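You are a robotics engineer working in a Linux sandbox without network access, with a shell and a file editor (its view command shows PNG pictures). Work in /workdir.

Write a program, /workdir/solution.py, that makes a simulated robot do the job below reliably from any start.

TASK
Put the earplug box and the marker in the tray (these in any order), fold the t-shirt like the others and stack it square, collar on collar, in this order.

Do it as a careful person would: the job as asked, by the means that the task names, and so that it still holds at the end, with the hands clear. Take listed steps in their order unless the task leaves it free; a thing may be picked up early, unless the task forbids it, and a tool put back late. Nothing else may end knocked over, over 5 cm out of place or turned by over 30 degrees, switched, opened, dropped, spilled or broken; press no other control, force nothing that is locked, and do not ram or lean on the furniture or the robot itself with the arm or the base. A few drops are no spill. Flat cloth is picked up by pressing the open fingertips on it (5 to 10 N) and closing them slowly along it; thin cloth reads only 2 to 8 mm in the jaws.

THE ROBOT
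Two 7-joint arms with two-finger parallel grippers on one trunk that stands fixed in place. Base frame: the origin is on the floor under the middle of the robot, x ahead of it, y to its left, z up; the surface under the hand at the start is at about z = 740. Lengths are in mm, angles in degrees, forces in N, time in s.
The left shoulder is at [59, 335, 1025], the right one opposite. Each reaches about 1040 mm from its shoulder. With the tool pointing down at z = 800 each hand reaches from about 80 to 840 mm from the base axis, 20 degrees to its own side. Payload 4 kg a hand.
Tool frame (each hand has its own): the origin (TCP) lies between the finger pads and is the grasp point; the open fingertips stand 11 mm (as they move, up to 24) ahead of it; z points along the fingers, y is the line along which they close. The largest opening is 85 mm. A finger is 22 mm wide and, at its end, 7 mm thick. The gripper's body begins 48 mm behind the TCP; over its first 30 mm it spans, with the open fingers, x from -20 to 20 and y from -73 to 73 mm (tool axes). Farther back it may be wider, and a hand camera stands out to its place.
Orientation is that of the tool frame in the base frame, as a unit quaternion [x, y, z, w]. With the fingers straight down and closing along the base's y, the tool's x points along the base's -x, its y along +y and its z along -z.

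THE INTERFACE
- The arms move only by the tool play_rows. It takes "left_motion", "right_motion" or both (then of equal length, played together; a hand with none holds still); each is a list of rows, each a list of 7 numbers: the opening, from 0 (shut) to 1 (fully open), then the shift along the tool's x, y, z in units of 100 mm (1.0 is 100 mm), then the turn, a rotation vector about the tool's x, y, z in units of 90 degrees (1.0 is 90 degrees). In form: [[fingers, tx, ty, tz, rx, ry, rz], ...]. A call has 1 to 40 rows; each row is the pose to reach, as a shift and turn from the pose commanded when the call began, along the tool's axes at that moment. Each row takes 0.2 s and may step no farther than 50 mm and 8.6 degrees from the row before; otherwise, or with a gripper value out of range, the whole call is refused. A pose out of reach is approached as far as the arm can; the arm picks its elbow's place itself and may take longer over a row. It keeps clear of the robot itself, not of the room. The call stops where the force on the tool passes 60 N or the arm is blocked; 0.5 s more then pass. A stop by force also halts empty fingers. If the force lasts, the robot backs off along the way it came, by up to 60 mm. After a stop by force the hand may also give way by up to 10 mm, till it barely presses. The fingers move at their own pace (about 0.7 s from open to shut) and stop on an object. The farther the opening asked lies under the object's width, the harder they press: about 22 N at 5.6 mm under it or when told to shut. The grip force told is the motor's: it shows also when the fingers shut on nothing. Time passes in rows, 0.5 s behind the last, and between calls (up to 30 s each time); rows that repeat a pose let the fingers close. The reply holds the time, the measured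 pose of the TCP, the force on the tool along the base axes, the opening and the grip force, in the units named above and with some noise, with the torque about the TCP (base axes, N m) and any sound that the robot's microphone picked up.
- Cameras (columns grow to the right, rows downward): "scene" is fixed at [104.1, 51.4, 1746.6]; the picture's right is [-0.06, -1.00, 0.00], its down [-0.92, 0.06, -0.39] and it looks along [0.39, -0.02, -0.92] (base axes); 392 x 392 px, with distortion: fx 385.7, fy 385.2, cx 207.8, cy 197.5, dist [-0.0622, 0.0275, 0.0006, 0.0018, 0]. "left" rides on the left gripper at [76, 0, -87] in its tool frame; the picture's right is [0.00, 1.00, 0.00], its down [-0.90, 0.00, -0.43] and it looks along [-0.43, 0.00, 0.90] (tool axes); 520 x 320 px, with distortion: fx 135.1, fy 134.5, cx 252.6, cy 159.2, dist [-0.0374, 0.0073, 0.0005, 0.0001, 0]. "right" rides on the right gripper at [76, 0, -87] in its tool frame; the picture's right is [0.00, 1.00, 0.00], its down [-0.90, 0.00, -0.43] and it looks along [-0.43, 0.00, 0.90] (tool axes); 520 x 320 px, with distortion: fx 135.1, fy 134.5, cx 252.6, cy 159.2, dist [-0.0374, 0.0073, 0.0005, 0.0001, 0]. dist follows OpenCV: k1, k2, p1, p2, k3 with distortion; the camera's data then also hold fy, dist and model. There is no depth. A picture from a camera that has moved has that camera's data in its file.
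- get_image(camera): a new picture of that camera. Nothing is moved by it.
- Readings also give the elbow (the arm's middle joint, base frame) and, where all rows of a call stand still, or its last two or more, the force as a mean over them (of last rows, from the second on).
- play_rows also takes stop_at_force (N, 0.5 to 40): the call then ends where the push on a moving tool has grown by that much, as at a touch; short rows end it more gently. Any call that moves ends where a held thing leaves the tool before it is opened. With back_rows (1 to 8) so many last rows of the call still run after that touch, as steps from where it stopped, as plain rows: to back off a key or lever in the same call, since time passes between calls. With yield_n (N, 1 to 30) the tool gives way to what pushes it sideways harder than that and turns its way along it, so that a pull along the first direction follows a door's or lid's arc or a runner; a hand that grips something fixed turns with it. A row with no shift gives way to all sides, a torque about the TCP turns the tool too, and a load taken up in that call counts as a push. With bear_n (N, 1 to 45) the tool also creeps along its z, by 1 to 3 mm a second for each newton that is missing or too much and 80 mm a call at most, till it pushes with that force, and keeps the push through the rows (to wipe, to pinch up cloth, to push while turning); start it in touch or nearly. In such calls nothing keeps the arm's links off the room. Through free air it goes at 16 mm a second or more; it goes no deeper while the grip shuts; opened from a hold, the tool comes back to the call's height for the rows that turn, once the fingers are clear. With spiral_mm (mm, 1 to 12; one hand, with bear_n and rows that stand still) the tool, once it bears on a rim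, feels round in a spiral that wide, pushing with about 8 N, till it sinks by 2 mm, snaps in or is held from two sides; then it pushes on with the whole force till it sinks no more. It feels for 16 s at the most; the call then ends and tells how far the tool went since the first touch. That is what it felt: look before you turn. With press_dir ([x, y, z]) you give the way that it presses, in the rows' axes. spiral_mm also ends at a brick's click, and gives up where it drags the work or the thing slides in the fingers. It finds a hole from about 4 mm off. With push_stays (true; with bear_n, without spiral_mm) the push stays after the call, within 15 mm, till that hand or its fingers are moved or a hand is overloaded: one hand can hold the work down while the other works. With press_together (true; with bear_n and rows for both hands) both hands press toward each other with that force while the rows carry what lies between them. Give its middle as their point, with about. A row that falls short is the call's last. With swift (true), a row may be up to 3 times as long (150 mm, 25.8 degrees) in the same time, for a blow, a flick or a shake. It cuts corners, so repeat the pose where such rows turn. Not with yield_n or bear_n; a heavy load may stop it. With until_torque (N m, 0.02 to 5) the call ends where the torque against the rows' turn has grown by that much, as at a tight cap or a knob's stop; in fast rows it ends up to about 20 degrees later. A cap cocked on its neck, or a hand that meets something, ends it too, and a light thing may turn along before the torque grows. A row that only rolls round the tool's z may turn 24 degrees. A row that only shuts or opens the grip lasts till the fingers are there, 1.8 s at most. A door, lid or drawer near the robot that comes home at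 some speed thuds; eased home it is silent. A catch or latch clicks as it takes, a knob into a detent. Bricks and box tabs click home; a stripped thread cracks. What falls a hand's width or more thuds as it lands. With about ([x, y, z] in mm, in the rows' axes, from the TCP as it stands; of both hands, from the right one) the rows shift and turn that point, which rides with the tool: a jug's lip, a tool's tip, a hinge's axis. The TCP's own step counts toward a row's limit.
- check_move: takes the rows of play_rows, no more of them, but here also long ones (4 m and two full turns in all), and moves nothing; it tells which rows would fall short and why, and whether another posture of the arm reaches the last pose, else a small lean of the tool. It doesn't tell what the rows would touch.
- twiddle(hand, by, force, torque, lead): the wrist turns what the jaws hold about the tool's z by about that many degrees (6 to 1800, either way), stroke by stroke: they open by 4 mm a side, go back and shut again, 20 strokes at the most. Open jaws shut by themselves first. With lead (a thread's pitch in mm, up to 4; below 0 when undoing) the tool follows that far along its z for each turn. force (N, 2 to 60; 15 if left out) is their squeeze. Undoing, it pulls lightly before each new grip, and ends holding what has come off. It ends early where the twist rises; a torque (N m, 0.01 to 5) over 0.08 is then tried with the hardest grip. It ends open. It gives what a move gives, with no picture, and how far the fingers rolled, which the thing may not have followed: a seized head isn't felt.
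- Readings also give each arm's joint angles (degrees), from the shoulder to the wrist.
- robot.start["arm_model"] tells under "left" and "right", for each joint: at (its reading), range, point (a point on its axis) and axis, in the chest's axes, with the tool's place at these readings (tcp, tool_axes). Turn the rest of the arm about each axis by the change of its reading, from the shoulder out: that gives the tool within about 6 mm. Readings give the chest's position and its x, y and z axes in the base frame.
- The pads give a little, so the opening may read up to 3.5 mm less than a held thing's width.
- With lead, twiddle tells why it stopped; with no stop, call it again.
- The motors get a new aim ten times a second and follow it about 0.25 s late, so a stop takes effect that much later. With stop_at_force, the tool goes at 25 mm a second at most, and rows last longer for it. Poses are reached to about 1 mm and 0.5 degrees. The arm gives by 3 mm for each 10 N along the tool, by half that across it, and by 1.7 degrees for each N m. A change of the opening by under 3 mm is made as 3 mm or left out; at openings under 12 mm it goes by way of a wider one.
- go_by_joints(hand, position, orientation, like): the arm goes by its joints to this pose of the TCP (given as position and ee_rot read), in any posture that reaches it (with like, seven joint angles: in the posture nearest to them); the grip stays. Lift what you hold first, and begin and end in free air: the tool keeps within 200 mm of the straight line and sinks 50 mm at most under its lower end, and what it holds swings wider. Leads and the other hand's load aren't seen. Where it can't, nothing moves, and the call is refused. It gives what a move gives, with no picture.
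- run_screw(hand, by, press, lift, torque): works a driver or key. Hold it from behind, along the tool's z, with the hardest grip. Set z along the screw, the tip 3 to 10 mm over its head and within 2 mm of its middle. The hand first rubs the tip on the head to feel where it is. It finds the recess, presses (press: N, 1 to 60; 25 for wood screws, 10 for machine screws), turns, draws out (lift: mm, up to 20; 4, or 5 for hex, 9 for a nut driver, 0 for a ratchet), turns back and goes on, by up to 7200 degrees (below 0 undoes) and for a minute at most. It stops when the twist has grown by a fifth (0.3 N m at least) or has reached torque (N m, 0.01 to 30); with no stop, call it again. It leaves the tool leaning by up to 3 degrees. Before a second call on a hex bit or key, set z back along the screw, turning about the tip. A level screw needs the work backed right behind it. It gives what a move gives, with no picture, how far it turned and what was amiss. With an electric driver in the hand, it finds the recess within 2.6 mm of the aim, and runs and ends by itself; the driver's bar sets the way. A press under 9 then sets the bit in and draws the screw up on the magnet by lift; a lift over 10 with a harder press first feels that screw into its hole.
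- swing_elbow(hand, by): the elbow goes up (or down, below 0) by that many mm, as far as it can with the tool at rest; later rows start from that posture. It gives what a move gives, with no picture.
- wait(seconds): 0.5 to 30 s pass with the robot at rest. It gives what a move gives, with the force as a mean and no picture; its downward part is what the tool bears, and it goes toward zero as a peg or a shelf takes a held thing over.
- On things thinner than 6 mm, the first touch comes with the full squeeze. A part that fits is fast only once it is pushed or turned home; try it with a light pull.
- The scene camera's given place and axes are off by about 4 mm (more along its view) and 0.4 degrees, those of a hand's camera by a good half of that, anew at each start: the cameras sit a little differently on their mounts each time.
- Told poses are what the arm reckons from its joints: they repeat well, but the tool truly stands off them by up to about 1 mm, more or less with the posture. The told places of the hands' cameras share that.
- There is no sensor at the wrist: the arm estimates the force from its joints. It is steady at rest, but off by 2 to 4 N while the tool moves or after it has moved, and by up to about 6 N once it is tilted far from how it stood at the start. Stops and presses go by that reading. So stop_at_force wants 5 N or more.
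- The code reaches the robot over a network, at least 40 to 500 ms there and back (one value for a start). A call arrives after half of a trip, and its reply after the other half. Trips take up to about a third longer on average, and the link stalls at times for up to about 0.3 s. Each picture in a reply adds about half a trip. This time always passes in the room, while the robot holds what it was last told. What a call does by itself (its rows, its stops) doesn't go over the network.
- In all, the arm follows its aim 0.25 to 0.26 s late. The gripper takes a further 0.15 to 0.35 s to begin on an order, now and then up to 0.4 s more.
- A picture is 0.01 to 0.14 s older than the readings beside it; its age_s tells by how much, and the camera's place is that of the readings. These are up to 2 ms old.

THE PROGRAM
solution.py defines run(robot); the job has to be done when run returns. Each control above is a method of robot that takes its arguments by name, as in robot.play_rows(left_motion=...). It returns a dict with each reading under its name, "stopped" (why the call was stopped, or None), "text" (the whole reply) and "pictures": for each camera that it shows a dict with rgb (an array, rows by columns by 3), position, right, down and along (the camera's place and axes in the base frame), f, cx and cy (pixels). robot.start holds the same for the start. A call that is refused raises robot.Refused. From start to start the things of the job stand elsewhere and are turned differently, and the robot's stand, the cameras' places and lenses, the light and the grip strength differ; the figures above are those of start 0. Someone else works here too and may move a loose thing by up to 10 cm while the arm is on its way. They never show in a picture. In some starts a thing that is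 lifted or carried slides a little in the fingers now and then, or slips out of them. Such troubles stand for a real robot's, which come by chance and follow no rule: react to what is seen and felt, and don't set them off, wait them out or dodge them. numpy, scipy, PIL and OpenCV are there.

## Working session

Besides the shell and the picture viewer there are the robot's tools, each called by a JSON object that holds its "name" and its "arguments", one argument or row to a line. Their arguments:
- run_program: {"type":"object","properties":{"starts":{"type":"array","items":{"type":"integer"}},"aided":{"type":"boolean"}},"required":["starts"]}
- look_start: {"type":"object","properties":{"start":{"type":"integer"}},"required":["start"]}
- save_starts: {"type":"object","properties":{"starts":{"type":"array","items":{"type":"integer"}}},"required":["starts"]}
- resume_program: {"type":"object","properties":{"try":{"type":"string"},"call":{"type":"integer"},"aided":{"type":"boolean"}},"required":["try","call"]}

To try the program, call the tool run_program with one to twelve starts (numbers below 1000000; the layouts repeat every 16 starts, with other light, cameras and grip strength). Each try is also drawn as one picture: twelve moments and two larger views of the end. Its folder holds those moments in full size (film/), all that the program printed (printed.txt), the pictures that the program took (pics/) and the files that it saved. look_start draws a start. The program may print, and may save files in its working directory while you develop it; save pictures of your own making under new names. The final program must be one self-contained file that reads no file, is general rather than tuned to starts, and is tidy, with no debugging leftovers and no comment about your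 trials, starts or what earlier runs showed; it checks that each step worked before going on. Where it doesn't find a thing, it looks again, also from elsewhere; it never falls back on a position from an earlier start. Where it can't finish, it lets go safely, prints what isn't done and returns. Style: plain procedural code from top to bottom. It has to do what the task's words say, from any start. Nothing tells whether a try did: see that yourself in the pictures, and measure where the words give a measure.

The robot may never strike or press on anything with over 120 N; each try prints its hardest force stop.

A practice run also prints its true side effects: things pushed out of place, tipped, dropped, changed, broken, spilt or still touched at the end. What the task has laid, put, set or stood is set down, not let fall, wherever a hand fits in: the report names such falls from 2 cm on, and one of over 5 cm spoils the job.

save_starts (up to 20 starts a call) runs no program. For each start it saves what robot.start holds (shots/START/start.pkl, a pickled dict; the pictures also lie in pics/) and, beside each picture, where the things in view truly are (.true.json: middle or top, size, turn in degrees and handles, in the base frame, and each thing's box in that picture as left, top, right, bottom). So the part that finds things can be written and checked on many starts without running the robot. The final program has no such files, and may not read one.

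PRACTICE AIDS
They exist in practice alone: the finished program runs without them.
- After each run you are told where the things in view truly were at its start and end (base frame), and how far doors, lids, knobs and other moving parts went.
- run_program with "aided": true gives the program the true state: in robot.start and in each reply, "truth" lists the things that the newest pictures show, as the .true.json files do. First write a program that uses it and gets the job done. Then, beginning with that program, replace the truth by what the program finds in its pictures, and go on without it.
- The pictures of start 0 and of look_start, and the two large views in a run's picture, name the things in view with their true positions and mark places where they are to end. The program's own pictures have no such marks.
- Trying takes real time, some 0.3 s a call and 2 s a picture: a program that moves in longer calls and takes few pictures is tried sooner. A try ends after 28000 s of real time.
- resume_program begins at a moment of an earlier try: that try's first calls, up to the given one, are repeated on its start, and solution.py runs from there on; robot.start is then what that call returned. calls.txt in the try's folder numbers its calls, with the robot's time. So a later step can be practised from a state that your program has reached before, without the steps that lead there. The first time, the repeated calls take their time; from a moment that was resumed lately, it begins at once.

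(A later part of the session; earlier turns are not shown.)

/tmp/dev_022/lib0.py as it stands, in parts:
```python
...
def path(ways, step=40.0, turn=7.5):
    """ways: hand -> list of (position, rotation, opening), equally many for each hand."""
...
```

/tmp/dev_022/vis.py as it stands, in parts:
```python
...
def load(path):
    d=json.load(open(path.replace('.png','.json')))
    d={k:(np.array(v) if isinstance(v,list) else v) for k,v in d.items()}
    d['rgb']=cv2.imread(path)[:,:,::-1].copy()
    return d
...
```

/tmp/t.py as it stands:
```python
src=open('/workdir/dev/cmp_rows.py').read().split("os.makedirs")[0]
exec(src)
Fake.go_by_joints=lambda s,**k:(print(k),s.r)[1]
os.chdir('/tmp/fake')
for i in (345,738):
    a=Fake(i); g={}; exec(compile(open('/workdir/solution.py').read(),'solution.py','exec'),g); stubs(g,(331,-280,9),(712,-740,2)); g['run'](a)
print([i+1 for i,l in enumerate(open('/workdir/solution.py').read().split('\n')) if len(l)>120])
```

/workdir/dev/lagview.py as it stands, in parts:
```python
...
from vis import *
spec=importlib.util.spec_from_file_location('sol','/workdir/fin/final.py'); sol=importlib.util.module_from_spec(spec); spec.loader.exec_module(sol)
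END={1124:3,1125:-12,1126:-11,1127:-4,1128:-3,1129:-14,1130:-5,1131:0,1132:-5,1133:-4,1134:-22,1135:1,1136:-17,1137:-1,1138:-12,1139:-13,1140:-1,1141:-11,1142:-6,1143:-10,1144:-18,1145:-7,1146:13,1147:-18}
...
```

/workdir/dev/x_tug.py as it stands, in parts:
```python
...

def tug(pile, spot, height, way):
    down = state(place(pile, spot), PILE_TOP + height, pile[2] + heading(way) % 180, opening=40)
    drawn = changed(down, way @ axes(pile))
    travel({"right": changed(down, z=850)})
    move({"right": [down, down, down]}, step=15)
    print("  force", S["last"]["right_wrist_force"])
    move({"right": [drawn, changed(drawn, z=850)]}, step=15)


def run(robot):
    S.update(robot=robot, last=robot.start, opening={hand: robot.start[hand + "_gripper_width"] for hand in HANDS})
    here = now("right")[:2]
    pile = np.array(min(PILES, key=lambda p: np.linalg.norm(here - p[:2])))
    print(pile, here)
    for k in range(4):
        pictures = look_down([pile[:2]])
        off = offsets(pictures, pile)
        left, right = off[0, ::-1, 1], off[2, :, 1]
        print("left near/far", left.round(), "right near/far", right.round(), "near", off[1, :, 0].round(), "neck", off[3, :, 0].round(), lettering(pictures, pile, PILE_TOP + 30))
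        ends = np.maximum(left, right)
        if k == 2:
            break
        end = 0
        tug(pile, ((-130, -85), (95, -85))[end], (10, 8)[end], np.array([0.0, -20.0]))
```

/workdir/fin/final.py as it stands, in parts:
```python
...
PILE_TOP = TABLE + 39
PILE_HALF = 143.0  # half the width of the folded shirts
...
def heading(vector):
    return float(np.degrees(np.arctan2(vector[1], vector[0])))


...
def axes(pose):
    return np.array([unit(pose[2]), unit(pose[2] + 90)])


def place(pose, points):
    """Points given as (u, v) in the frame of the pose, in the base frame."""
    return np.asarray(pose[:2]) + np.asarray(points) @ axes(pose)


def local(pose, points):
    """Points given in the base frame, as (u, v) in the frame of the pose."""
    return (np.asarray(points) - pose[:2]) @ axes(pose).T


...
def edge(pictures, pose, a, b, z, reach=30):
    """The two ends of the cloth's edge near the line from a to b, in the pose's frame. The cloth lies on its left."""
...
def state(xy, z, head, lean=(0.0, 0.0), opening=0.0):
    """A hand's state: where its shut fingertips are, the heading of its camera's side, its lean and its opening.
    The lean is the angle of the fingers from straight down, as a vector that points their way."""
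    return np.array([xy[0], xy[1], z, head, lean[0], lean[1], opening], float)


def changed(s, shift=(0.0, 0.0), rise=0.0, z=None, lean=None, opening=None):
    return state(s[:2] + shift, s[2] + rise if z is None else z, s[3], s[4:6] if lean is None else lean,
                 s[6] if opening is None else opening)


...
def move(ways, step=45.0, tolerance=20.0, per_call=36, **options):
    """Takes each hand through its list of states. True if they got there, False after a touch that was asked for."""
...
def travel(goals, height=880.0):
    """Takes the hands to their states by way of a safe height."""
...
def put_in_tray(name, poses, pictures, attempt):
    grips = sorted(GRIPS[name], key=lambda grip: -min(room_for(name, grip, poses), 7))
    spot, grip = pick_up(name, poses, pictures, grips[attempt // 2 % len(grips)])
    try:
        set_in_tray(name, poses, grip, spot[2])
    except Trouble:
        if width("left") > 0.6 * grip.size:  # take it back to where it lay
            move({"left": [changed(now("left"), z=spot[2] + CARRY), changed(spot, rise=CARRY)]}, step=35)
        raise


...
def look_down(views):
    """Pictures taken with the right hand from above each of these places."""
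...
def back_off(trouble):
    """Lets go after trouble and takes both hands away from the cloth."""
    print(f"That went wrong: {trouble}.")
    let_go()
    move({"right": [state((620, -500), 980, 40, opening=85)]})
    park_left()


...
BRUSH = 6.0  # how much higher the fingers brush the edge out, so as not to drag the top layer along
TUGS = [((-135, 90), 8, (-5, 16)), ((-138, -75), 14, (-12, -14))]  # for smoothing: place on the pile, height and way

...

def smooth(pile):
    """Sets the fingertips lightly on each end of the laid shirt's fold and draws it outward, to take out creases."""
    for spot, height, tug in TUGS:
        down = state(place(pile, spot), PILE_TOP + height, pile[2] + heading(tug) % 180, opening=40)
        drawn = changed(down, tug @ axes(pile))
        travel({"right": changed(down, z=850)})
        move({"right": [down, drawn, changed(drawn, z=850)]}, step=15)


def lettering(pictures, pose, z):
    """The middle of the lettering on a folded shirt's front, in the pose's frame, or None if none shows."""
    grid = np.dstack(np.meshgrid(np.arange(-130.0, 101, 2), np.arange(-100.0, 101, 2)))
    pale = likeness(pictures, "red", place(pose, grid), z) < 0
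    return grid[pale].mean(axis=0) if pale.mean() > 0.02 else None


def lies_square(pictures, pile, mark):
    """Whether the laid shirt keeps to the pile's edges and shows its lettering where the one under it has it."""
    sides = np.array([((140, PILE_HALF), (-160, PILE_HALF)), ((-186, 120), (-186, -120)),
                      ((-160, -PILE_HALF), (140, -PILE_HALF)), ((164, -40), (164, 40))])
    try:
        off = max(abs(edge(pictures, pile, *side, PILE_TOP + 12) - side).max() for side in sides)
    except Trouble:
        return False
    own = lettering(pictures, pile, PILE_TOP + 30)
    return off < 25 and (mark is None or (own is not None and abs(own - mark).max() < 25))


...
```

View /tmp/s.png

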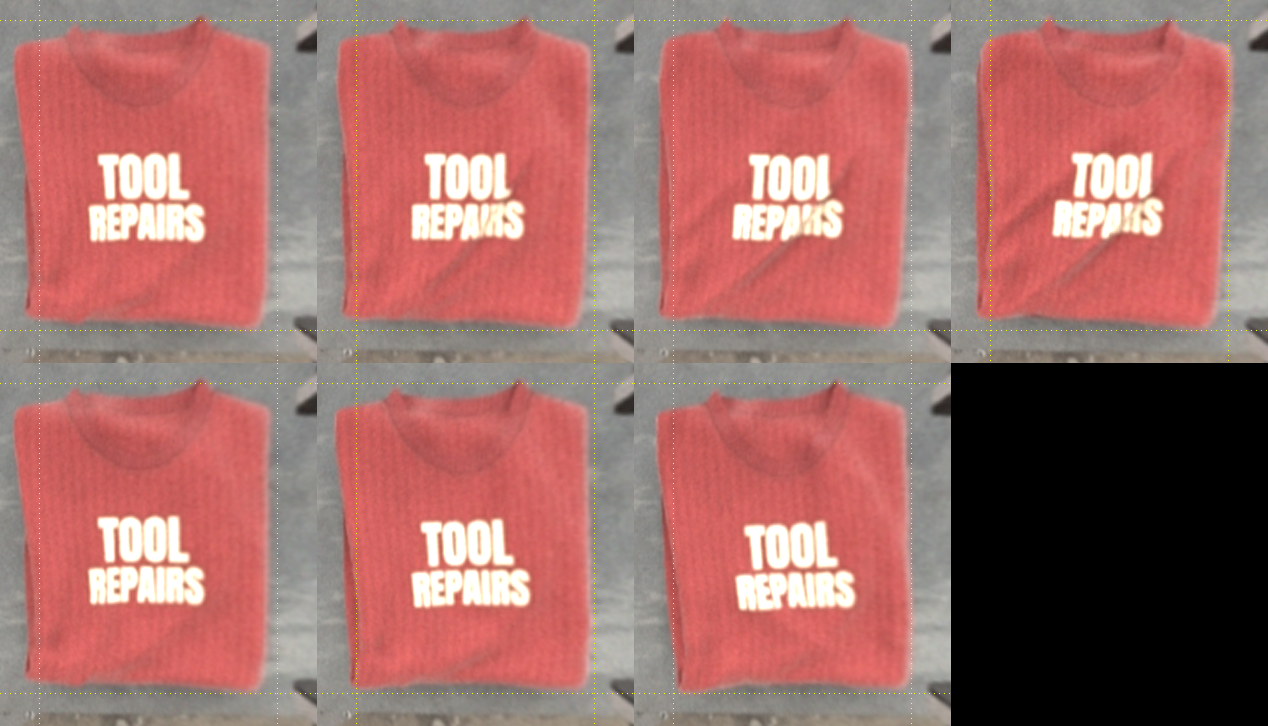

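```bash
cd /workdir; python3 - <<'E'
p='fin/final.py'
s=open(p).read()
a=s.index("TUGS = ["); b=s.index("\n",a)
s=s[:a]+'''STACK_EDGES = np.array([((140, PILE_HALF), (-160, PILE_HALF)), ((-186, 120), (-186, -120)),
                        ((-160, -PILE_HALF), (140, -PILE_HALF)), ((164, -40), (164, 40))])'''+s[b:]
a=s.index("def smooth(pile):"); b=s.index("def lettering(")
s=s[:a]+'''def tug(pile, spot, height, way):
    """Sets the fingertips lightly on the laid shirt, at that spot and height over the pile, and draws them that way."""
    down = state(place(pile, spot), PILE_TOP + height, pile[2] + heading(way) % 180, opening=40)
    drawn = changed(down, way @ axes(pile))
    travel({"right": changed(down, z=850)})
    move({"right": [down, drawn, changed(drawn, z=850)]}, step=15)


def edge_offsets(pictures, pile):
    """How far the ends of the laid shirt's left, near, right and far edges lie from their places, as (u, v)."""
    return np.array([edge(pictures, pile, *side, PILE_TOP + 12) - side for side in STACK_EDGES])


def square_up(pile):
    """Takes the creases out of the laid shirt, and draws it back where it lies too far to the left."""
    tug(pile, (-135, 90), 8, (-5, 16))
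    tug(pile, (-138, -75), 14, (-12, -14))
    for _ in range(2):
        left, _, right, _ = edge_offsets(look_down([pile[:2]]), pile)[:, :, 1]
        near, far = np.transpose([left[::-1], right])
        if max(near.max(), far.max()) < 20:
            return
        if far.max() >= 20:
            tug(pile, (95, -85), 8, (0, -20))
        if near.min() > 0:  # this also takes out the crease that a tug at the far end makes
            tug(pile, (-130, -85), 10, (0, -20))


'''+s[b:]
old=s[s.index("    sides = np.array([((140, PILE_HALF)"):s.index("    except Trouble:\n        return False\n    own")]
s=s.replace(old,"    try:\n        off = abs(edge_offsets(pictures, pile)).max()\n")
s=s.replace("    smooth(pile)\n","    try:\n        square_up(pile)\n    except Trouble as trouble:\n        back_off(trouble)\n")
open(p,'w').write(s)
E
cp fin/final.py solution.py; cp fin/final.py fin/final_055.py; diff fin/final_052.py solution.py | grep '^>' | awk 'length>122'; python3 /tmp/t.py
cat > /tmp/u.py <<'E'
import sys,glob; sys.path.insert(0,'/workdir/dev'); sys.path.insert(0,'/workdir')
import numpy as np, solution as sol
from vis import load
pile=np.array([571.78,-379.27,9.92]); seq=iter(sorted(glob.glob('/workdir/runs/053_start1151/pics/*_right.png'))[-4:])
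def ld(v):
    p=load(next(seq)); p['opening']=85; return [p]
sol.look_down=ld; sol.travel=lambda g: None; sol.move=lambda w,**k: print(np.round(sol.local(pile,np.array(w['right'])[:2,:2])).tolist(),w['right'][0][2:].round())
sol.square_up(pile); print(sol.lies_square(ld(0),pile,None))
E
python3 /tmp/u.py; python3 -m pyflakes solution.py 2>/dev/null
```

```text
Done.
{'hand': 'left', 'position': [480.0, 149.99999999999994, 1053.0], 'orientation': [-6.136584296267955e-17, 1.0, 0.0, -2.168404344971009e-19], 'like': [0, 25, -35, 80, 15, 80, 145]}
Done.
[]
[[-135.0, 90.0], [-140.0, 106.0]] [787. 117.   0.   0.  40.]
[[-138.0, -75.0], [-150.0, -89.0]] [793.  59.   0.   0.  40.]
[[95.0, -85.0], [95.0, -105.0]] [787. 100.   0.   0.  40.]
[[-130.0, -85.0], [-130.0, -105.0]] [789. 100.   0.   0.  40.]
[[95.0, -85.0], [95.0, -105.0]] [787. 100.   0.   0.  40.]
[[-130.0, -85.0], [-130.0, -105.0]] [789. 100.   0.   0.  40.]
True
```

{"name": "run_program", "arguments": {
  "starts": [1160,1161,1162,1163,1164,1165,1166,1167,1168,1169,1170,1171]
}}

```text
start 1160: the program ran to its end; ended at 333 s after 163 calls; force stops 0; side effects: none; picture: runs/055_start1160/film.png
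truly, at the start (base frame, mm): earplug box middle [340.0, 40.0, 751.0], turned -85.0 degrees; tray inside top [385.0, 252.0, 744.0], turned -96.0 degrees; marker middle [449.0, 105.0, 749.0], turned -28.0 degrees; red t-shirt middle [694.0, -223.0, 742.0], its own corners (two of the hem, then the upper outer ends) [[370.0, -526.0, 742.0], [292.0, -34.0, 742.0], [816.0, 163.0, 741.0], [931.0, -551.0, 741.0]], the middle of its top edge [1003.0, -173.0, 742.0], 100% lying open; tray middle [385.0, 252.0, 755.0], turned -96.0 degrees
truly, at the end (base frame, mm): earplug box middle [383.0, 232.0, 755.0], turned -6.0 degrees; tray inside top [385.0, 252.0, 744.0], turned -96.0 degrees; marker middle [386.0, 270.0, 753.0], turned 174.0 degrees; red t-shirt middle [596.0, -736.0, 791.0], its own corners (two of the hem, then the upper outer ends) [[734.0, -655.0, 788.0], [698.0, -716.0, 782.0], [676.0, -782.0, 793.0], [670.0, -767.0, 805.0]], the middle of its top edge [777.0, -689.0, 781.0], 29% lying open; tray middle [385.0, 252.0, 755.0], turned -96.0 degrees; folded red t-shirt middle [618.0, -723.0, 769.0], turned -75.0 degrees; folded red t-shirt middle [623.0, -724.0, 750.0], turned -77.0 degrees
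Done.

start 1161: the program ran to its end; ended at 337 s after 172 calls; force stops 0; side effects: none; picture: runs/055_start1161/film.png
truly, at the start (base frame, mm): earplug box middle [378.0, 101.0, 751.0], turned -36.0 degrees; tray inside top [383.0, 252.0, 744.0], turned -61.0 degrees; marker middle [540.0, 83.0, 749.0], turned 28.0 degrees; red t-shirt middle [694.0, -223.0, 742.0], its own corners (two of the hem, then the upper outer ends) [[370.0, -526.0, 742.0], [292.0, -34.0, 742.0], [816.0, 163.0, 741.0], [931.0, -551.0, 741.0]], the middle of its top edge [1003.0, -173.0, 742.0], 100% lying open; tray middle [383.0, 252.0, 755.0], turned -61.0 degrees
truly, at the end (base frame, mm): earplug box middle [391.0, 238.0, 755.0], turned 29.0 degrees; tray inside top [383.0, 252.0, 744.0], turned -61.0 degrees; marker middle [374.0, 272.0, 753.0], turned 29.0 degrees; red t-shirt middle [598.0, -708.0, 790.0], its own corners (two of the hem, then the upper outer ends) [[727.0, -648.0, 790.0], [725.0, -716.0, 782.0], [677.0, -737.0, 790.0], [679.0, -734.0, 800.0]], the middle of its top edge [790.0, -706.0, 781.0], 30% lying open; tray middle [383.0, 252.0, 755.0], turned -61.0 degrees; folded red t-shirt middle [610.0, -702.0, 769.0], turned -83.0 degrees; folded red t-shirt middle [616.0, -707.0, 750.0], turned -85.0 degrees
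Done.

start 1162: the program ran to its end; ended at 342 s after 165 calls; force stops 0; side effects: none; picture: runs/055_start1162/film.png
truly, at the start (base frame, mm): earplug box middle [388.0, 90.0, 751.0], turned -55.0 degrees; tray inside top [401.0, 279.0, 744.0], turned -112.0 degrees; marker middle [602.0, 123.0, 749.0], turned -6.0 degrees; red t-shirt middle [694.0, -223.0, 742.0], its own corners (two of the hem, then the upper outer ends) [[370.0, -526.0, 742.0], [292.0, -35.0, 742.0], [817.0, 163.0, 741.0], [930.0, -552.0, 741.0]], the middle of its top edge [1003.0, -174.0, 742.0], 100% lying open; tray middle [401.0, 279.0, 755.0], turned -112.0 degrees
truly, at the end (base frame, mm): earplug box middle [412.0, 300.0, 755.0], turned -23.0 degrees; tray inside top [401.0, 279.0, 744.0], turned -112.0 degrees; marker middle [392.0, 263.0, 753.0], turned 157.0 degrees; red t-shirt middle [609.0, -705.0, 791.0], its own corners (two of the hem, then the upper outer ends) [[747.0, -654.0, 795.0], [736.0, -718.0, 781.0], [671.0, -755.0, 794.0], [690.0, -750.0, 801.0]], the middle of its top edge [799.0, -711.0, 781.0], 29% lying open; tray middle [401.0, 279.0, 755.0], turned -112.0 degrees; folded red t-shirt middle [623.0, -699.0, 769.0], turned -87.0 degrees; folded red t-shirt middle [627.0, -701.0, 750.0], turned -89.0 degrees
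Done.

start 1163: the program ran to its end; ended at 392 s after 166 calls; force stops 0; side effects: none; picture: runs/055_start1163/film.png
truly, at the start (base frame, mm): earplug box middle [385.0, 140.0, 751.0], turned -76.0 degrees; tray inside top [433.0, 269.0, 744.0], turned -68.0 degrees; marker middle [485.0, 64.0, 749.0], turned -8.0 degrees; red t-shirt middle [694.0, -223.0, 742.0], its own corners (two of the hem, then the upper outer ends) [[370.0, -526.0, 742.0], [292.0, -35.0, 742.0], [817.0, 163.0, 741.0], [930.0, -552.0, 741.0]], the middle of its top edge [1003.0, -174.0, 742.0], 100% lying open; tray middle [433.0, 269.0, 755.0], turned -68.0 degrees
truly, at the end (base frame, mm): earplug box middle [436.0, 252.0, 755.0], turned -158.0 degrees; tray inside top [434.0, 267.0, 744.0], turned -68.0 degrees; marker middle [419.0, 293.0, 753.0], turned 22.0 degrees; red t-shirt middle [666.0, -753.0, 791.0], its own corners (two of the hem, then the upper outer ends) [[785.0, -650.0, 792.0], [785.0, -770.0, 780.0], [688.0, -853.0, 794.0], [742.0, -785.0, 800.0]], the middle of its top edge [856.0, -729.0, 781.0], 30% lying open; tray middle [434.0, 267.0, 755.0], turned -68.0 degrees; folded red t-shirt middle [684.0, -745.0, 769.0], turned -82.0 degrees
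Done.

start 1164: the program ran to its end; ended at 325 s after 162 calls; force stops 0; side effects: none; picture: runs/055_start1164/film.png
truly, at the start (base frame, mm): earplug box middle [346.0, 15.0, 751.0], turned -36.0 degrees; tray inside top [421.0, 264.0, 744.0], turned -73.0 degrees; marker middle [546.0, 115.0, 749.0], turned 9.0 degrees; red t-shirt middle [694.0, -223.0, 742.0], its own corners (two of the hem, then the upper outer ends) [[370.0, -526.0, 742.0], [292.0, -35.0, 742.0], [817.0, 163.0, 741.0], [930.0, -552.0, 741.0]], the middle of its top edge [1003.0, -174.0, 742.0], 100% lying open; tray middle [421.0, 264.0, 755.0], turned -73.0 degrees
truly, at the end (base frame, mm): earplug box middle [427.0, 249.0, 755.0], turned 17.0 degrees; tray inside top [421.0, 264.0, 744.0], turned -73.0 degrees; marker middle [417.0, 282.0, 753.0], turned 17.0 degrees; red t-shirt middle [628.0, -741.0, 791.0], its own corners (two of the hem, then the upper outer ends) [[779.0, -691.0, 795.0], [753.0, -776.0, 781.0], [618.0, -822.0, 802.0], [701.0, -780.0, 799.0]], the middle of its top edge [813.0, -729.0, 781.0], 30% lying open; tray middle [421.0, 264.0, 755.0], turned -73.0 degrees; folded red t-shirt middle [639.0, -723.0, 769.0], turned -90.0 degrees; folded red t-shirt middle [643.0, -726.0, 750.0], turned -90.0 degrees
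Done.

start 1165: the program ran to its end; ended at 335 s after 162 calls; force stops 0; side effects: none; picture: runs/055_start1165/film.png
truly, at the start (base frame, mm): earplug box middle [373.0, 141.0, 751.0], turned -89.0 degrees; tray inside top [438.0, 282.0, 744.0], turned -61.0 degrees; marker middle [540.0, 50.0, 749.0], turned 16.0 degrees; red t-shirt middle [694.0, -223.0, 742.0], its own corners (two of the hem, then the upper outer ends) [[370.0, -526.0, 742.0], [292.0, -34.0, 742.0], [816.0, 163.0, 741.0], [931.0, -551.0, 741.0]], the middle of its top edge [1003.0, -173.0, 742.0], 100% lying open; tray middle [438.0, 282.0, 755.0], turned -61.0 degrees
truly, at the end (base frame, mm): earplug box middle [445.0, 263.0, 755.0], turned 29.0 degrees; tray inside top [438.0, 282.0, 744.0], turned -61.0 degrees; marker middle [426.0, 299.0, 753.0], turned 29.0 degrees; red t-shirt middle [688.0, -718.0, 790.0], its own corners (two of the hem, then the upper outer ends) [[830.0, -652.0, 788.0], [836.0, -746.0, 781.0], [752.0, -778.0, 791.0], [759.0, -760.0, 801.0]], the middle of its top edge [871.0, -706.0, 781.0], 30% lying open; tray middle [438.0, 282.0, 755.0], turned -61.0 degrees; folded red t-shirt middle [698.0, -715.0, 769.0], turned -83.0 degrees
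Done.

start 1166: the program ran to its end; ended at 350 s after 162 calls; force stops 0; side effects: none; picture: runs/055_start1166/film.png
truly, at the start (base frame, mm): earplug box middle [389.0, 124.0, 751.0], turned -33.0 degrees; tray inside top [451.0, 271.0, 744.0], turned -92.0 degrees; marker middle [528.0, 104.0, 749.0], turned 11.0 degrees; red t-shirt middle [694.0, -223.0, 742.0], its own corners (two of the hem, then the upper outer ends) [[370.0, -526.0, 742.0], [292.0, -35.0, 742.0], [817.0, 163.0, 741.0], [930.0, -552.0, 741.0]], the middle of its top edge [1003.0, -174.0, 742.0], 100% lying open; tray middle [451.0, 271.0, 755.0], turned -92.0 degrees
truly, at the end (base frame, mm): earplug box middle [450.0, 251.0, 755.0], turned -3.0 degrees; tray inside top [451.0, 271.0, 744.0], turned -92.0 degrees; marker middle [449.0, 291.0, 753.0], turned -2.0 degrees; red t-shirt middle [620.0, -731.0, 790.0], its own corners (two of the hem, then the upper outer ends) [[771.0, -669.0, 782.0], [762.0, -770.0, 781.0], [696.0, -782.0, 790.0], [691.0, -793.0, 803.0]], the middle of its top edge [802.0, -718.0, 781.0], 29% lying open; tray middle [451.0, 271.0, 755.0], turned -92.0 degrees; folded red t-shirt middle [629.0, -721.0, 769.0], turned -87.0 degrees; folded red t-shirt middle [633.0, -725.0, 750.0], turned -88.0 degrees
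Done.

start 1167: the program ran to its end; ended at 375 s after 162 calls; force stops 0; side effects: none; picture: runs/055_start1167/film.png
truly, at the start (base frame, mm): earplug box middle [362.0, 144.0, 751.0], turned -46.0 degrees; tray inside top [405.0, 270.0, 744.0], turned -106.0 degrees; marker middle [475.0, 45.0, 749.0], turned -6.0 degrees; red t-shirt middle [694.0, -223.0, 742.0], its own corners (two of the hem, then the upper outer ends) [[370.0, -526.0, 742.0], [292.0, -34.0, 742.0], [816.0, 163.0, 741.0], [931.0, -551.0, 741.0]], the middle of its top edge [1003.0, -173.0, 742.0], 100% lying open; tray middle [405.0, 270.0, 755.0], turned -106.0 degrees
truly, at the end (base frame, mm): earplug box middle [400.0, 255.0, 755.0], turned -16.0 degrees; tray inside top [405.0, 270.0, 744.0], turned -106.0 degrees; marker middle [410.0, 288.0, 753.0], turned -16.0 degrees; red t-shirt middle [626.0, -761.0, 790.0], its own corners (two of the hem, then the upper outer ends) [[756.0, -692.0, 790.0], [760.0, -764.0, 783.0], [704.0, -806.0, 794.0], [701.0, -791.0, 804.0]], the middle of its top edge [809.0, -731.0, 781.0], 29% lying open; tray middle [405.0, 270.0, 755.0], turned -106.0 degrees; folded red t-shirt middle [632.0, -746.0, 769.0], turned -84.0 degrees
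Done.

start 1168: the program ran to its end; ended at 385 s after 163 calls; force stops 0; side effects: none; picture: runs/055_start1168/film.png
truly, at the start (base frame, mm): earplug box middle [374.0, 43.0, 751.0], turned -43.0 degrees; tray inside top [455.0, 257.0, 744.0], turned -96.0 degrees; marker middle [580.0, 36.0, 749.0], turned 4.0 degrees; red t-shirt middle [744.0, -223.0, 742.0], its own corners (two of the hem, then the upper outer ends) [[420.0, -526.0, 742.0], [342.0, -34.0, 742.0], [866.0, 163.0, 741.0], [981.0, -551.0, 741.0]], the middle of its top edge [1053.0, -173.0, 742.0], 100% lying open; tray middle [455.0, 257.0, 755.0], turned -96.0 degrees
truly, at the end (base frame, mm): earplug box middle [454.0, 237.0, 755.0], turned -6.0 degrees; tray inside top [455.0, 257.0, 744.0], turned -96.0 degrees; marker middle [458.0, 274.0, 753.0], turned -7.0 degrees; red t-shirt middle [693.0, -730.0, 791.0], its own corners (two of the hem, then the upper outer ends) [[829.0, -652.0, 792.0], [811.0, -729.0, 782.0], [744.0, -797.0, 798.0], [763.0, -772.0, 805.0]], the middle of its top edge [881.0, -724.0, 781.0], 29% lying open; tray middle [455.0, 257.0, 755.0], turned -96.0 degrees; folded red t-shirt middle [707.0, -726.0, 769.0], turned -85.0 degrees; folded red t-shirt middle [712.0, -727.0, 750.0], turned -86.0 degrees
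Done.

start 1169: the program ran to its end; ended at 338 s after 162 calls; force stops 0; side effects: none; picture: runs/055_start1169/film.png
truly, at the start (base frame, mm): earplug box middle [321.0, 70.0, 751.0], turned -39.0 degrees; tray inside top [381.0, 246.0, 744.0], turned -95.0 degrees; marker middle [447.0, 80.0, 749.0], turned 16.0 degrees; red t-shirt middle [694.0, -223.0, 742.0], its own corners (two of the hem, then the upper outer ends) [[370.0, -526.0, 742.0], [292.0, -34.0, 742.0], [816.0, 163.0, 741.0], [931.0, -551.0, 741.0]], the middle of its top edge [1003.0, -173.0, 742.0], 100% lying open; tray middle [381.0, 246.0, 755.0], turned -95.0 degrees
truly, at the end (base frame, mm): earplug box middle [377.0, 230.0, 755.0], turned -6.0 degrees; tray inside top [381.0, 246.0, 744.0], turned -95.0 degrees; marker middle [380.0, 265.0, 753.0], turned -5.0 degrees; red t-shirt middle [687.0, -743.0, 790.0], its own corners (two of the hem, then the upper outer ends) [[831.0, -684.0, 788.0], [801.0, -765.0, 785.0], [716.0, -836.0, 786.0], [758.0, -791.0, 803.0]], the middle of its top edge [882.0, -744.0, 781.0], 30% lying open; tray middle [381.0, 246.0, 755.0], turned -95.0 degrees; folded red t-shirt middle [703.0, -731.0, 769.0], turned -89.0 degrees; folded red t-shirt middle [707.0, -734.0, 750.0], turned -89.0 degrees
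Done.

start 1170: the program ran to its end; ended at 355 s after 164 calls; force stops 0; side effects: none; picture: runs/055_start1170/film.png
truly, at the start (base frame, mm): earplug box middle [350.0, 156.0, 751.0], turned -76.0 degrees; tray inside top [486.0, 351.0, 744.0], turned -103.0 degrees; marker middle [520.0, 221.0, 749.0], turned 3.0 degrees; red t-shirt middle [694.0, -173.0, 742.0], its own corners (two of the hem, then the upper outer ends) [[370.0, -476.0, 742.0], [292.0, 15.0, 742.0], [817.0, 213.0, 741.0], [930.0, -502.0, 741.0]], the middle of its top edge [1003.0, -124.0, 742.0], 100% lying open; tray middle [486.0, 351.0, 755.0], turned -103.0 degrees
truly, at the end (base frame, mm): red t-shirt middle [622.0, -684.0, 790.0], its own corners (two of the hem, then the upper outer ends) [[752.0, -612.0, 794.0], [778.0, -721.0, 782.0], [709.0, -756.0, 794.0], [700.0, -723.0, 801.0]], the middle of its top edge [801.0, -635.0, 781.0], 30% lying open; tray middle [486.0, 351.0, 755.0], turned -103.0 degrees; folded red t-shirt middle [632.0, -676.0, 769.0], turned -78.0 degrees; folded red t-shirt middle [638.0, -679.0, 750.0], turned -79.0 degrees
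Done.

start 1171: the program ran to its end; ended at 333 s after 162 calls; force stops 0; side effects: none; picture: runs/055_start1171/film.png
truly, at the start (base frame, mm): earplug box middle [377.0, 119.0, 751.0], turned -53.0 degrees; tray inside top [415.0, 249.0, 744.0], turned -74.0 degrees; marker middle [510.0, 137.0, 749.0], turned -3.0 degrees; red t-shirt middle [694.0, -223.0, 742.0], its own corners (two of the hem, then the upper outer ends) [[370.0, -526.0, 742.0], [292.0, -34.0, 742.0], [816.0, 163.0, 741.0], [931.0, -551.0, 741.0]], the middle of its top edge [1003.0, -173.0, 742.0], 100% lying open; tray middle [415.0, 249.0, 755.0], turned -74.0 degrees
truly, at the end (base frame, mm): earplug box middle [419.0, 233.0, 755.0], turned 16.0 degrees; tray inside top [415.0, 249.0, 744.0], turned -74.0 degrees; marker middle [413.0, 267.0, 753.0], turned 16.0 degrees; red t-shirt middle [659.0, -730.0, 791.0], its own corners (two of the hem, then the upper outer ends) [[789.0, -664.0, 796.0], [794.0, -739.0, 781.0], [720.0, -782.0, 789.0], [739.0, -778.0, 796.0]], the middle of its top edge [844.0, -706.0, 781.0], 29% lying open; tray middle [415.0, 249.0, 755.0], turned -74.0 degrees; folded red t-shirt middle [673.0, -729.0, 769.0], turned -82.0 degrees; folded red t-shirt middle [683.0, -726.0, 750.0], turned -83.0 degrees
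Done.
```

```bash
cd /workdir; python3 dev/endview.py 055 "1160:618,-723,-75 1161:610,-702,-83 1162:623,-699,-87 1163:684,-745,-82 1164:639,-723,-90 1165:698,-715,-83 1166:629,-721,-87 1167:632,-746,-84 1168:707,-726,-85 1169:703,-731,-89 1170:632,-676,-78 1171:673,-729,-82"
python3 - <<'E'
import numpy as np
for s,p,n in [(1160,(618,-723,-75),(777,-689)),(1161,(610,-702,-83),(790,-706)),(1162,(623,-699,-87),(799,-711)),(1163,(684,-745,-82),(856,-729)),(1164,(639,-723,-90),(813,-729)),(1165,(698,-715,-83),(871,-706)),(1166,(629,-721,-87),(802,-718)),(1167,(632,-746,-84),(809,-731)),(1168,(707,-726,-85),(881,-724)),(1169,(703,-731,-89),(882,-744)),(1170,(632,-676,-78),(801,-635)),(1171,(673,-729,-82),(844,-706))]:
    a=np.radians(p[2]+90); d=np.subtract(n,p[:2]); print(s,'neck u %.0f v %.0f'%(d@[np.cos(a),np.sin(a)],d@[-np.sin(a),np.cos(a)]))
E
cmp solution.py fin/final_055.py && echo same; grep -n "truth\|open(\|imwrite\|pickle" solution.py
```

```text
1160 near -207 far 173 left 148 right -143 size 291 x 381 left/right at u=-150,0,120: [(147, -143), (137, -142), (139, -142)]
1161 near -187 far 189 left 143 right -145 size 289 x 376 left/right at u=-150,0,120: [(142, -142), (141, -138), (142, -138)]
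1162 near -191 far 190 left 141 right -141 size 282 x 381 left/right at u=-150,0,120: [(139, -139), (141, -138), (139, -136)]
1163 near -194 far 186 left 155 right -153 size 309 x 381 left/right at u=-150,0,120: [(155, -149), (142, -146), (143, -146)]
1164 near -183 far 182 left 140 right -158 size 299 x 366 left/right at u=-150,0,120: [(133, -158), (132, -153), (139, -154)]
1165 near -183 far 186 left 153 right -145 size 299 x 370 left/right at u=-150,0,120: [(148, -134), (148, -139), (146, -144)]
1166 near -180 far 182 left 155 right -142 size 298 x 362 left/right at u=-150,0,120: [(141, -141), (148, -141), (155, -137)]
1167 near -179 far 191 left 141 right -149 size 291 x 370 left/right at u=-150,0,120: [(129, -148), (133, -147), (141, -145)]
1168 near -189 far 186 left 153 right -138 size 292 x 376 left/right at u=-150,0,120: [(146, -136), (141, -135), (142, -137)]
1169 near -190 far 194 left 143 right -157 size 301 x 384 left/right at u=-150,0,120: [(131, -156), (137, -153), (137, -149)]
1170 near -179 far 189 left 150 right -144 size 294 x 368 left/right at u=-150,0,120: [(146, -135), (146, -141), (150, -144)]
1171 near -189 far 182 left 152 right -131 size 283 x 371 left/right at u=-150,0,120: [(148, -131), (150, -128), (152, -125)]
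1160 neck u 162 v -8
1161 neck u 178 v -26
1162 neck u 175 v -21
1163 neck u 173 v -8
1164 neck u 174 v -6
1165 neck u 173 v -12
1166 neck u 173 v -6
1167 neck u 178 v -4
1168 neck u 174 v -13
1169 neck u 179 v -16
1170 neck u 174 v 5
1171 neck u 173 v -1
same
```

View /tmp/s.png

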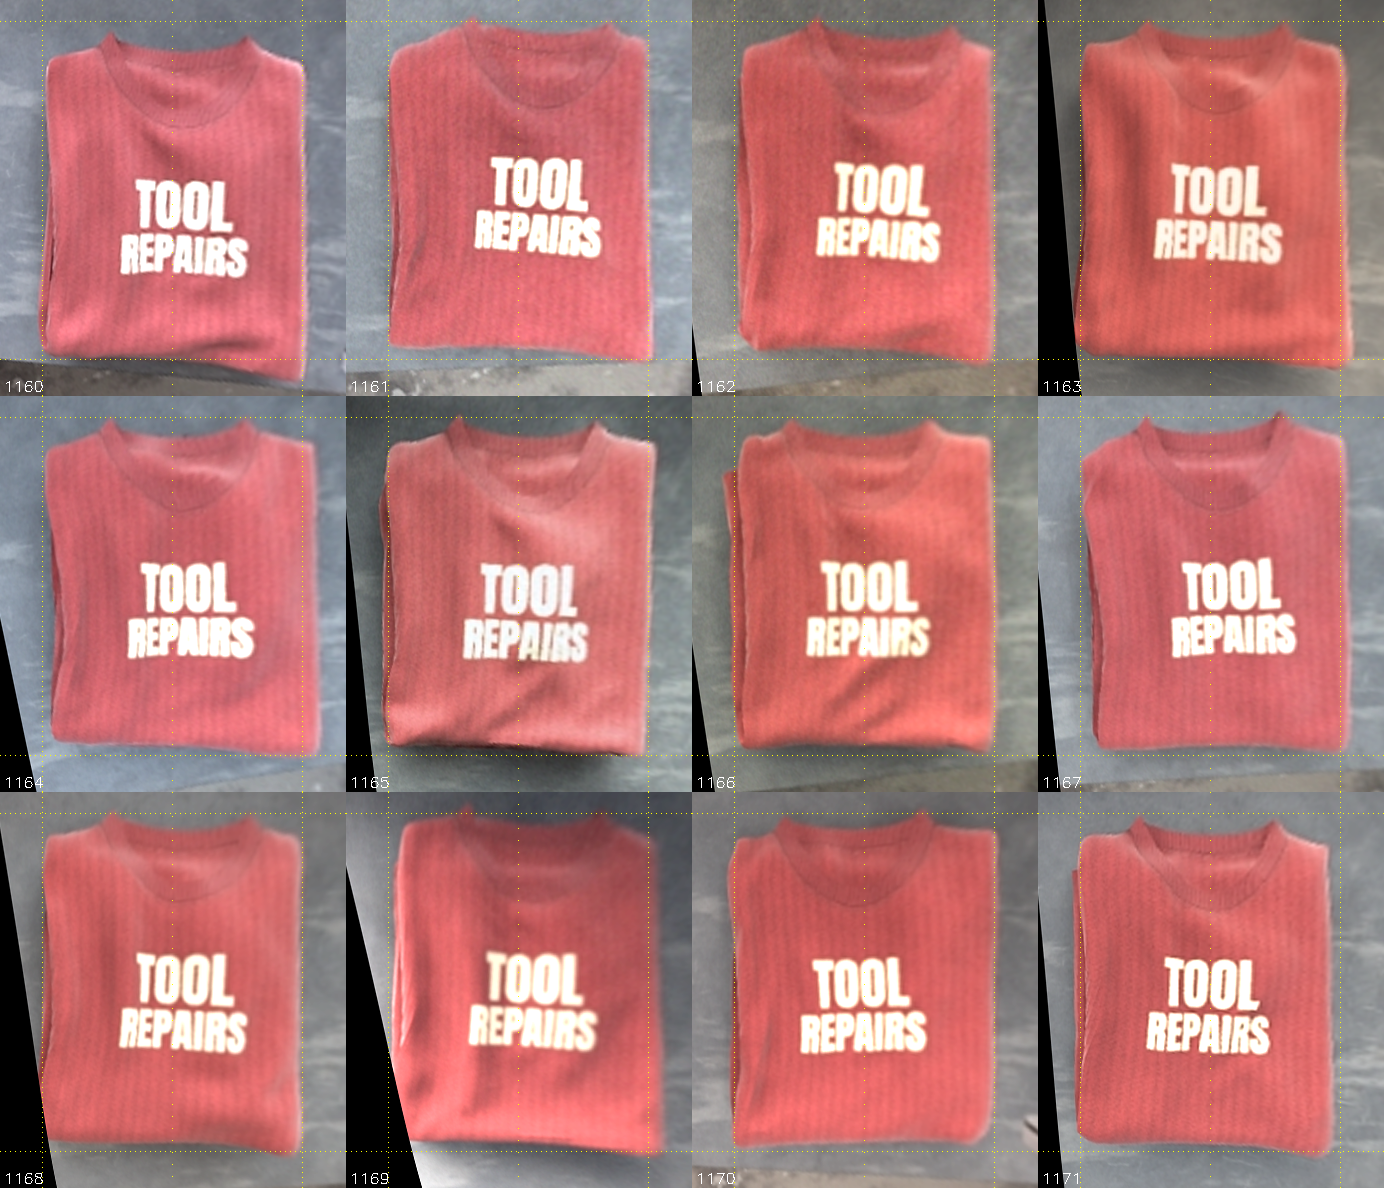

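View /workdir/runs/055_start1170/film.png

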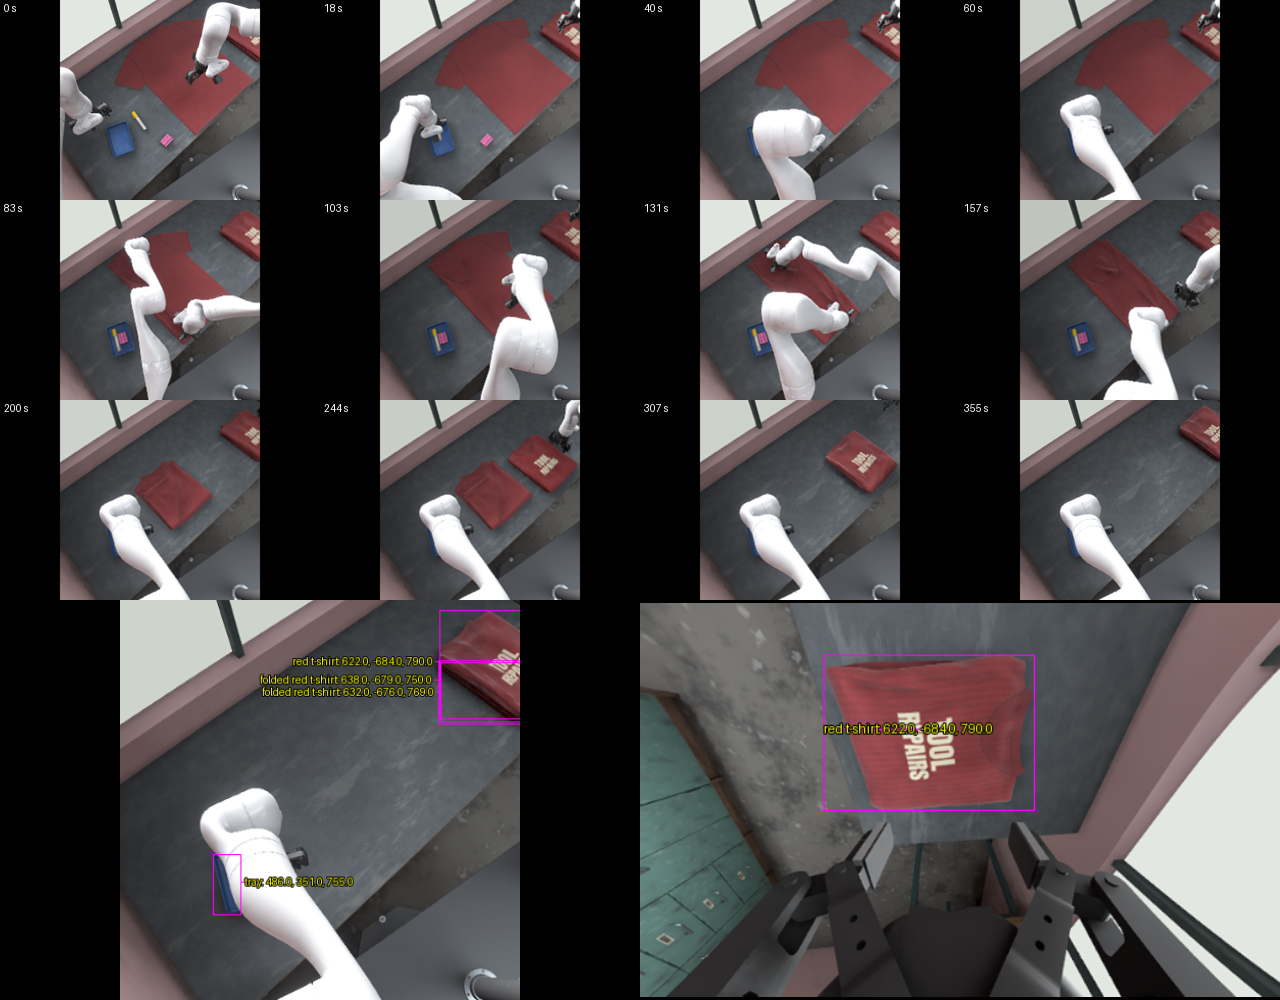

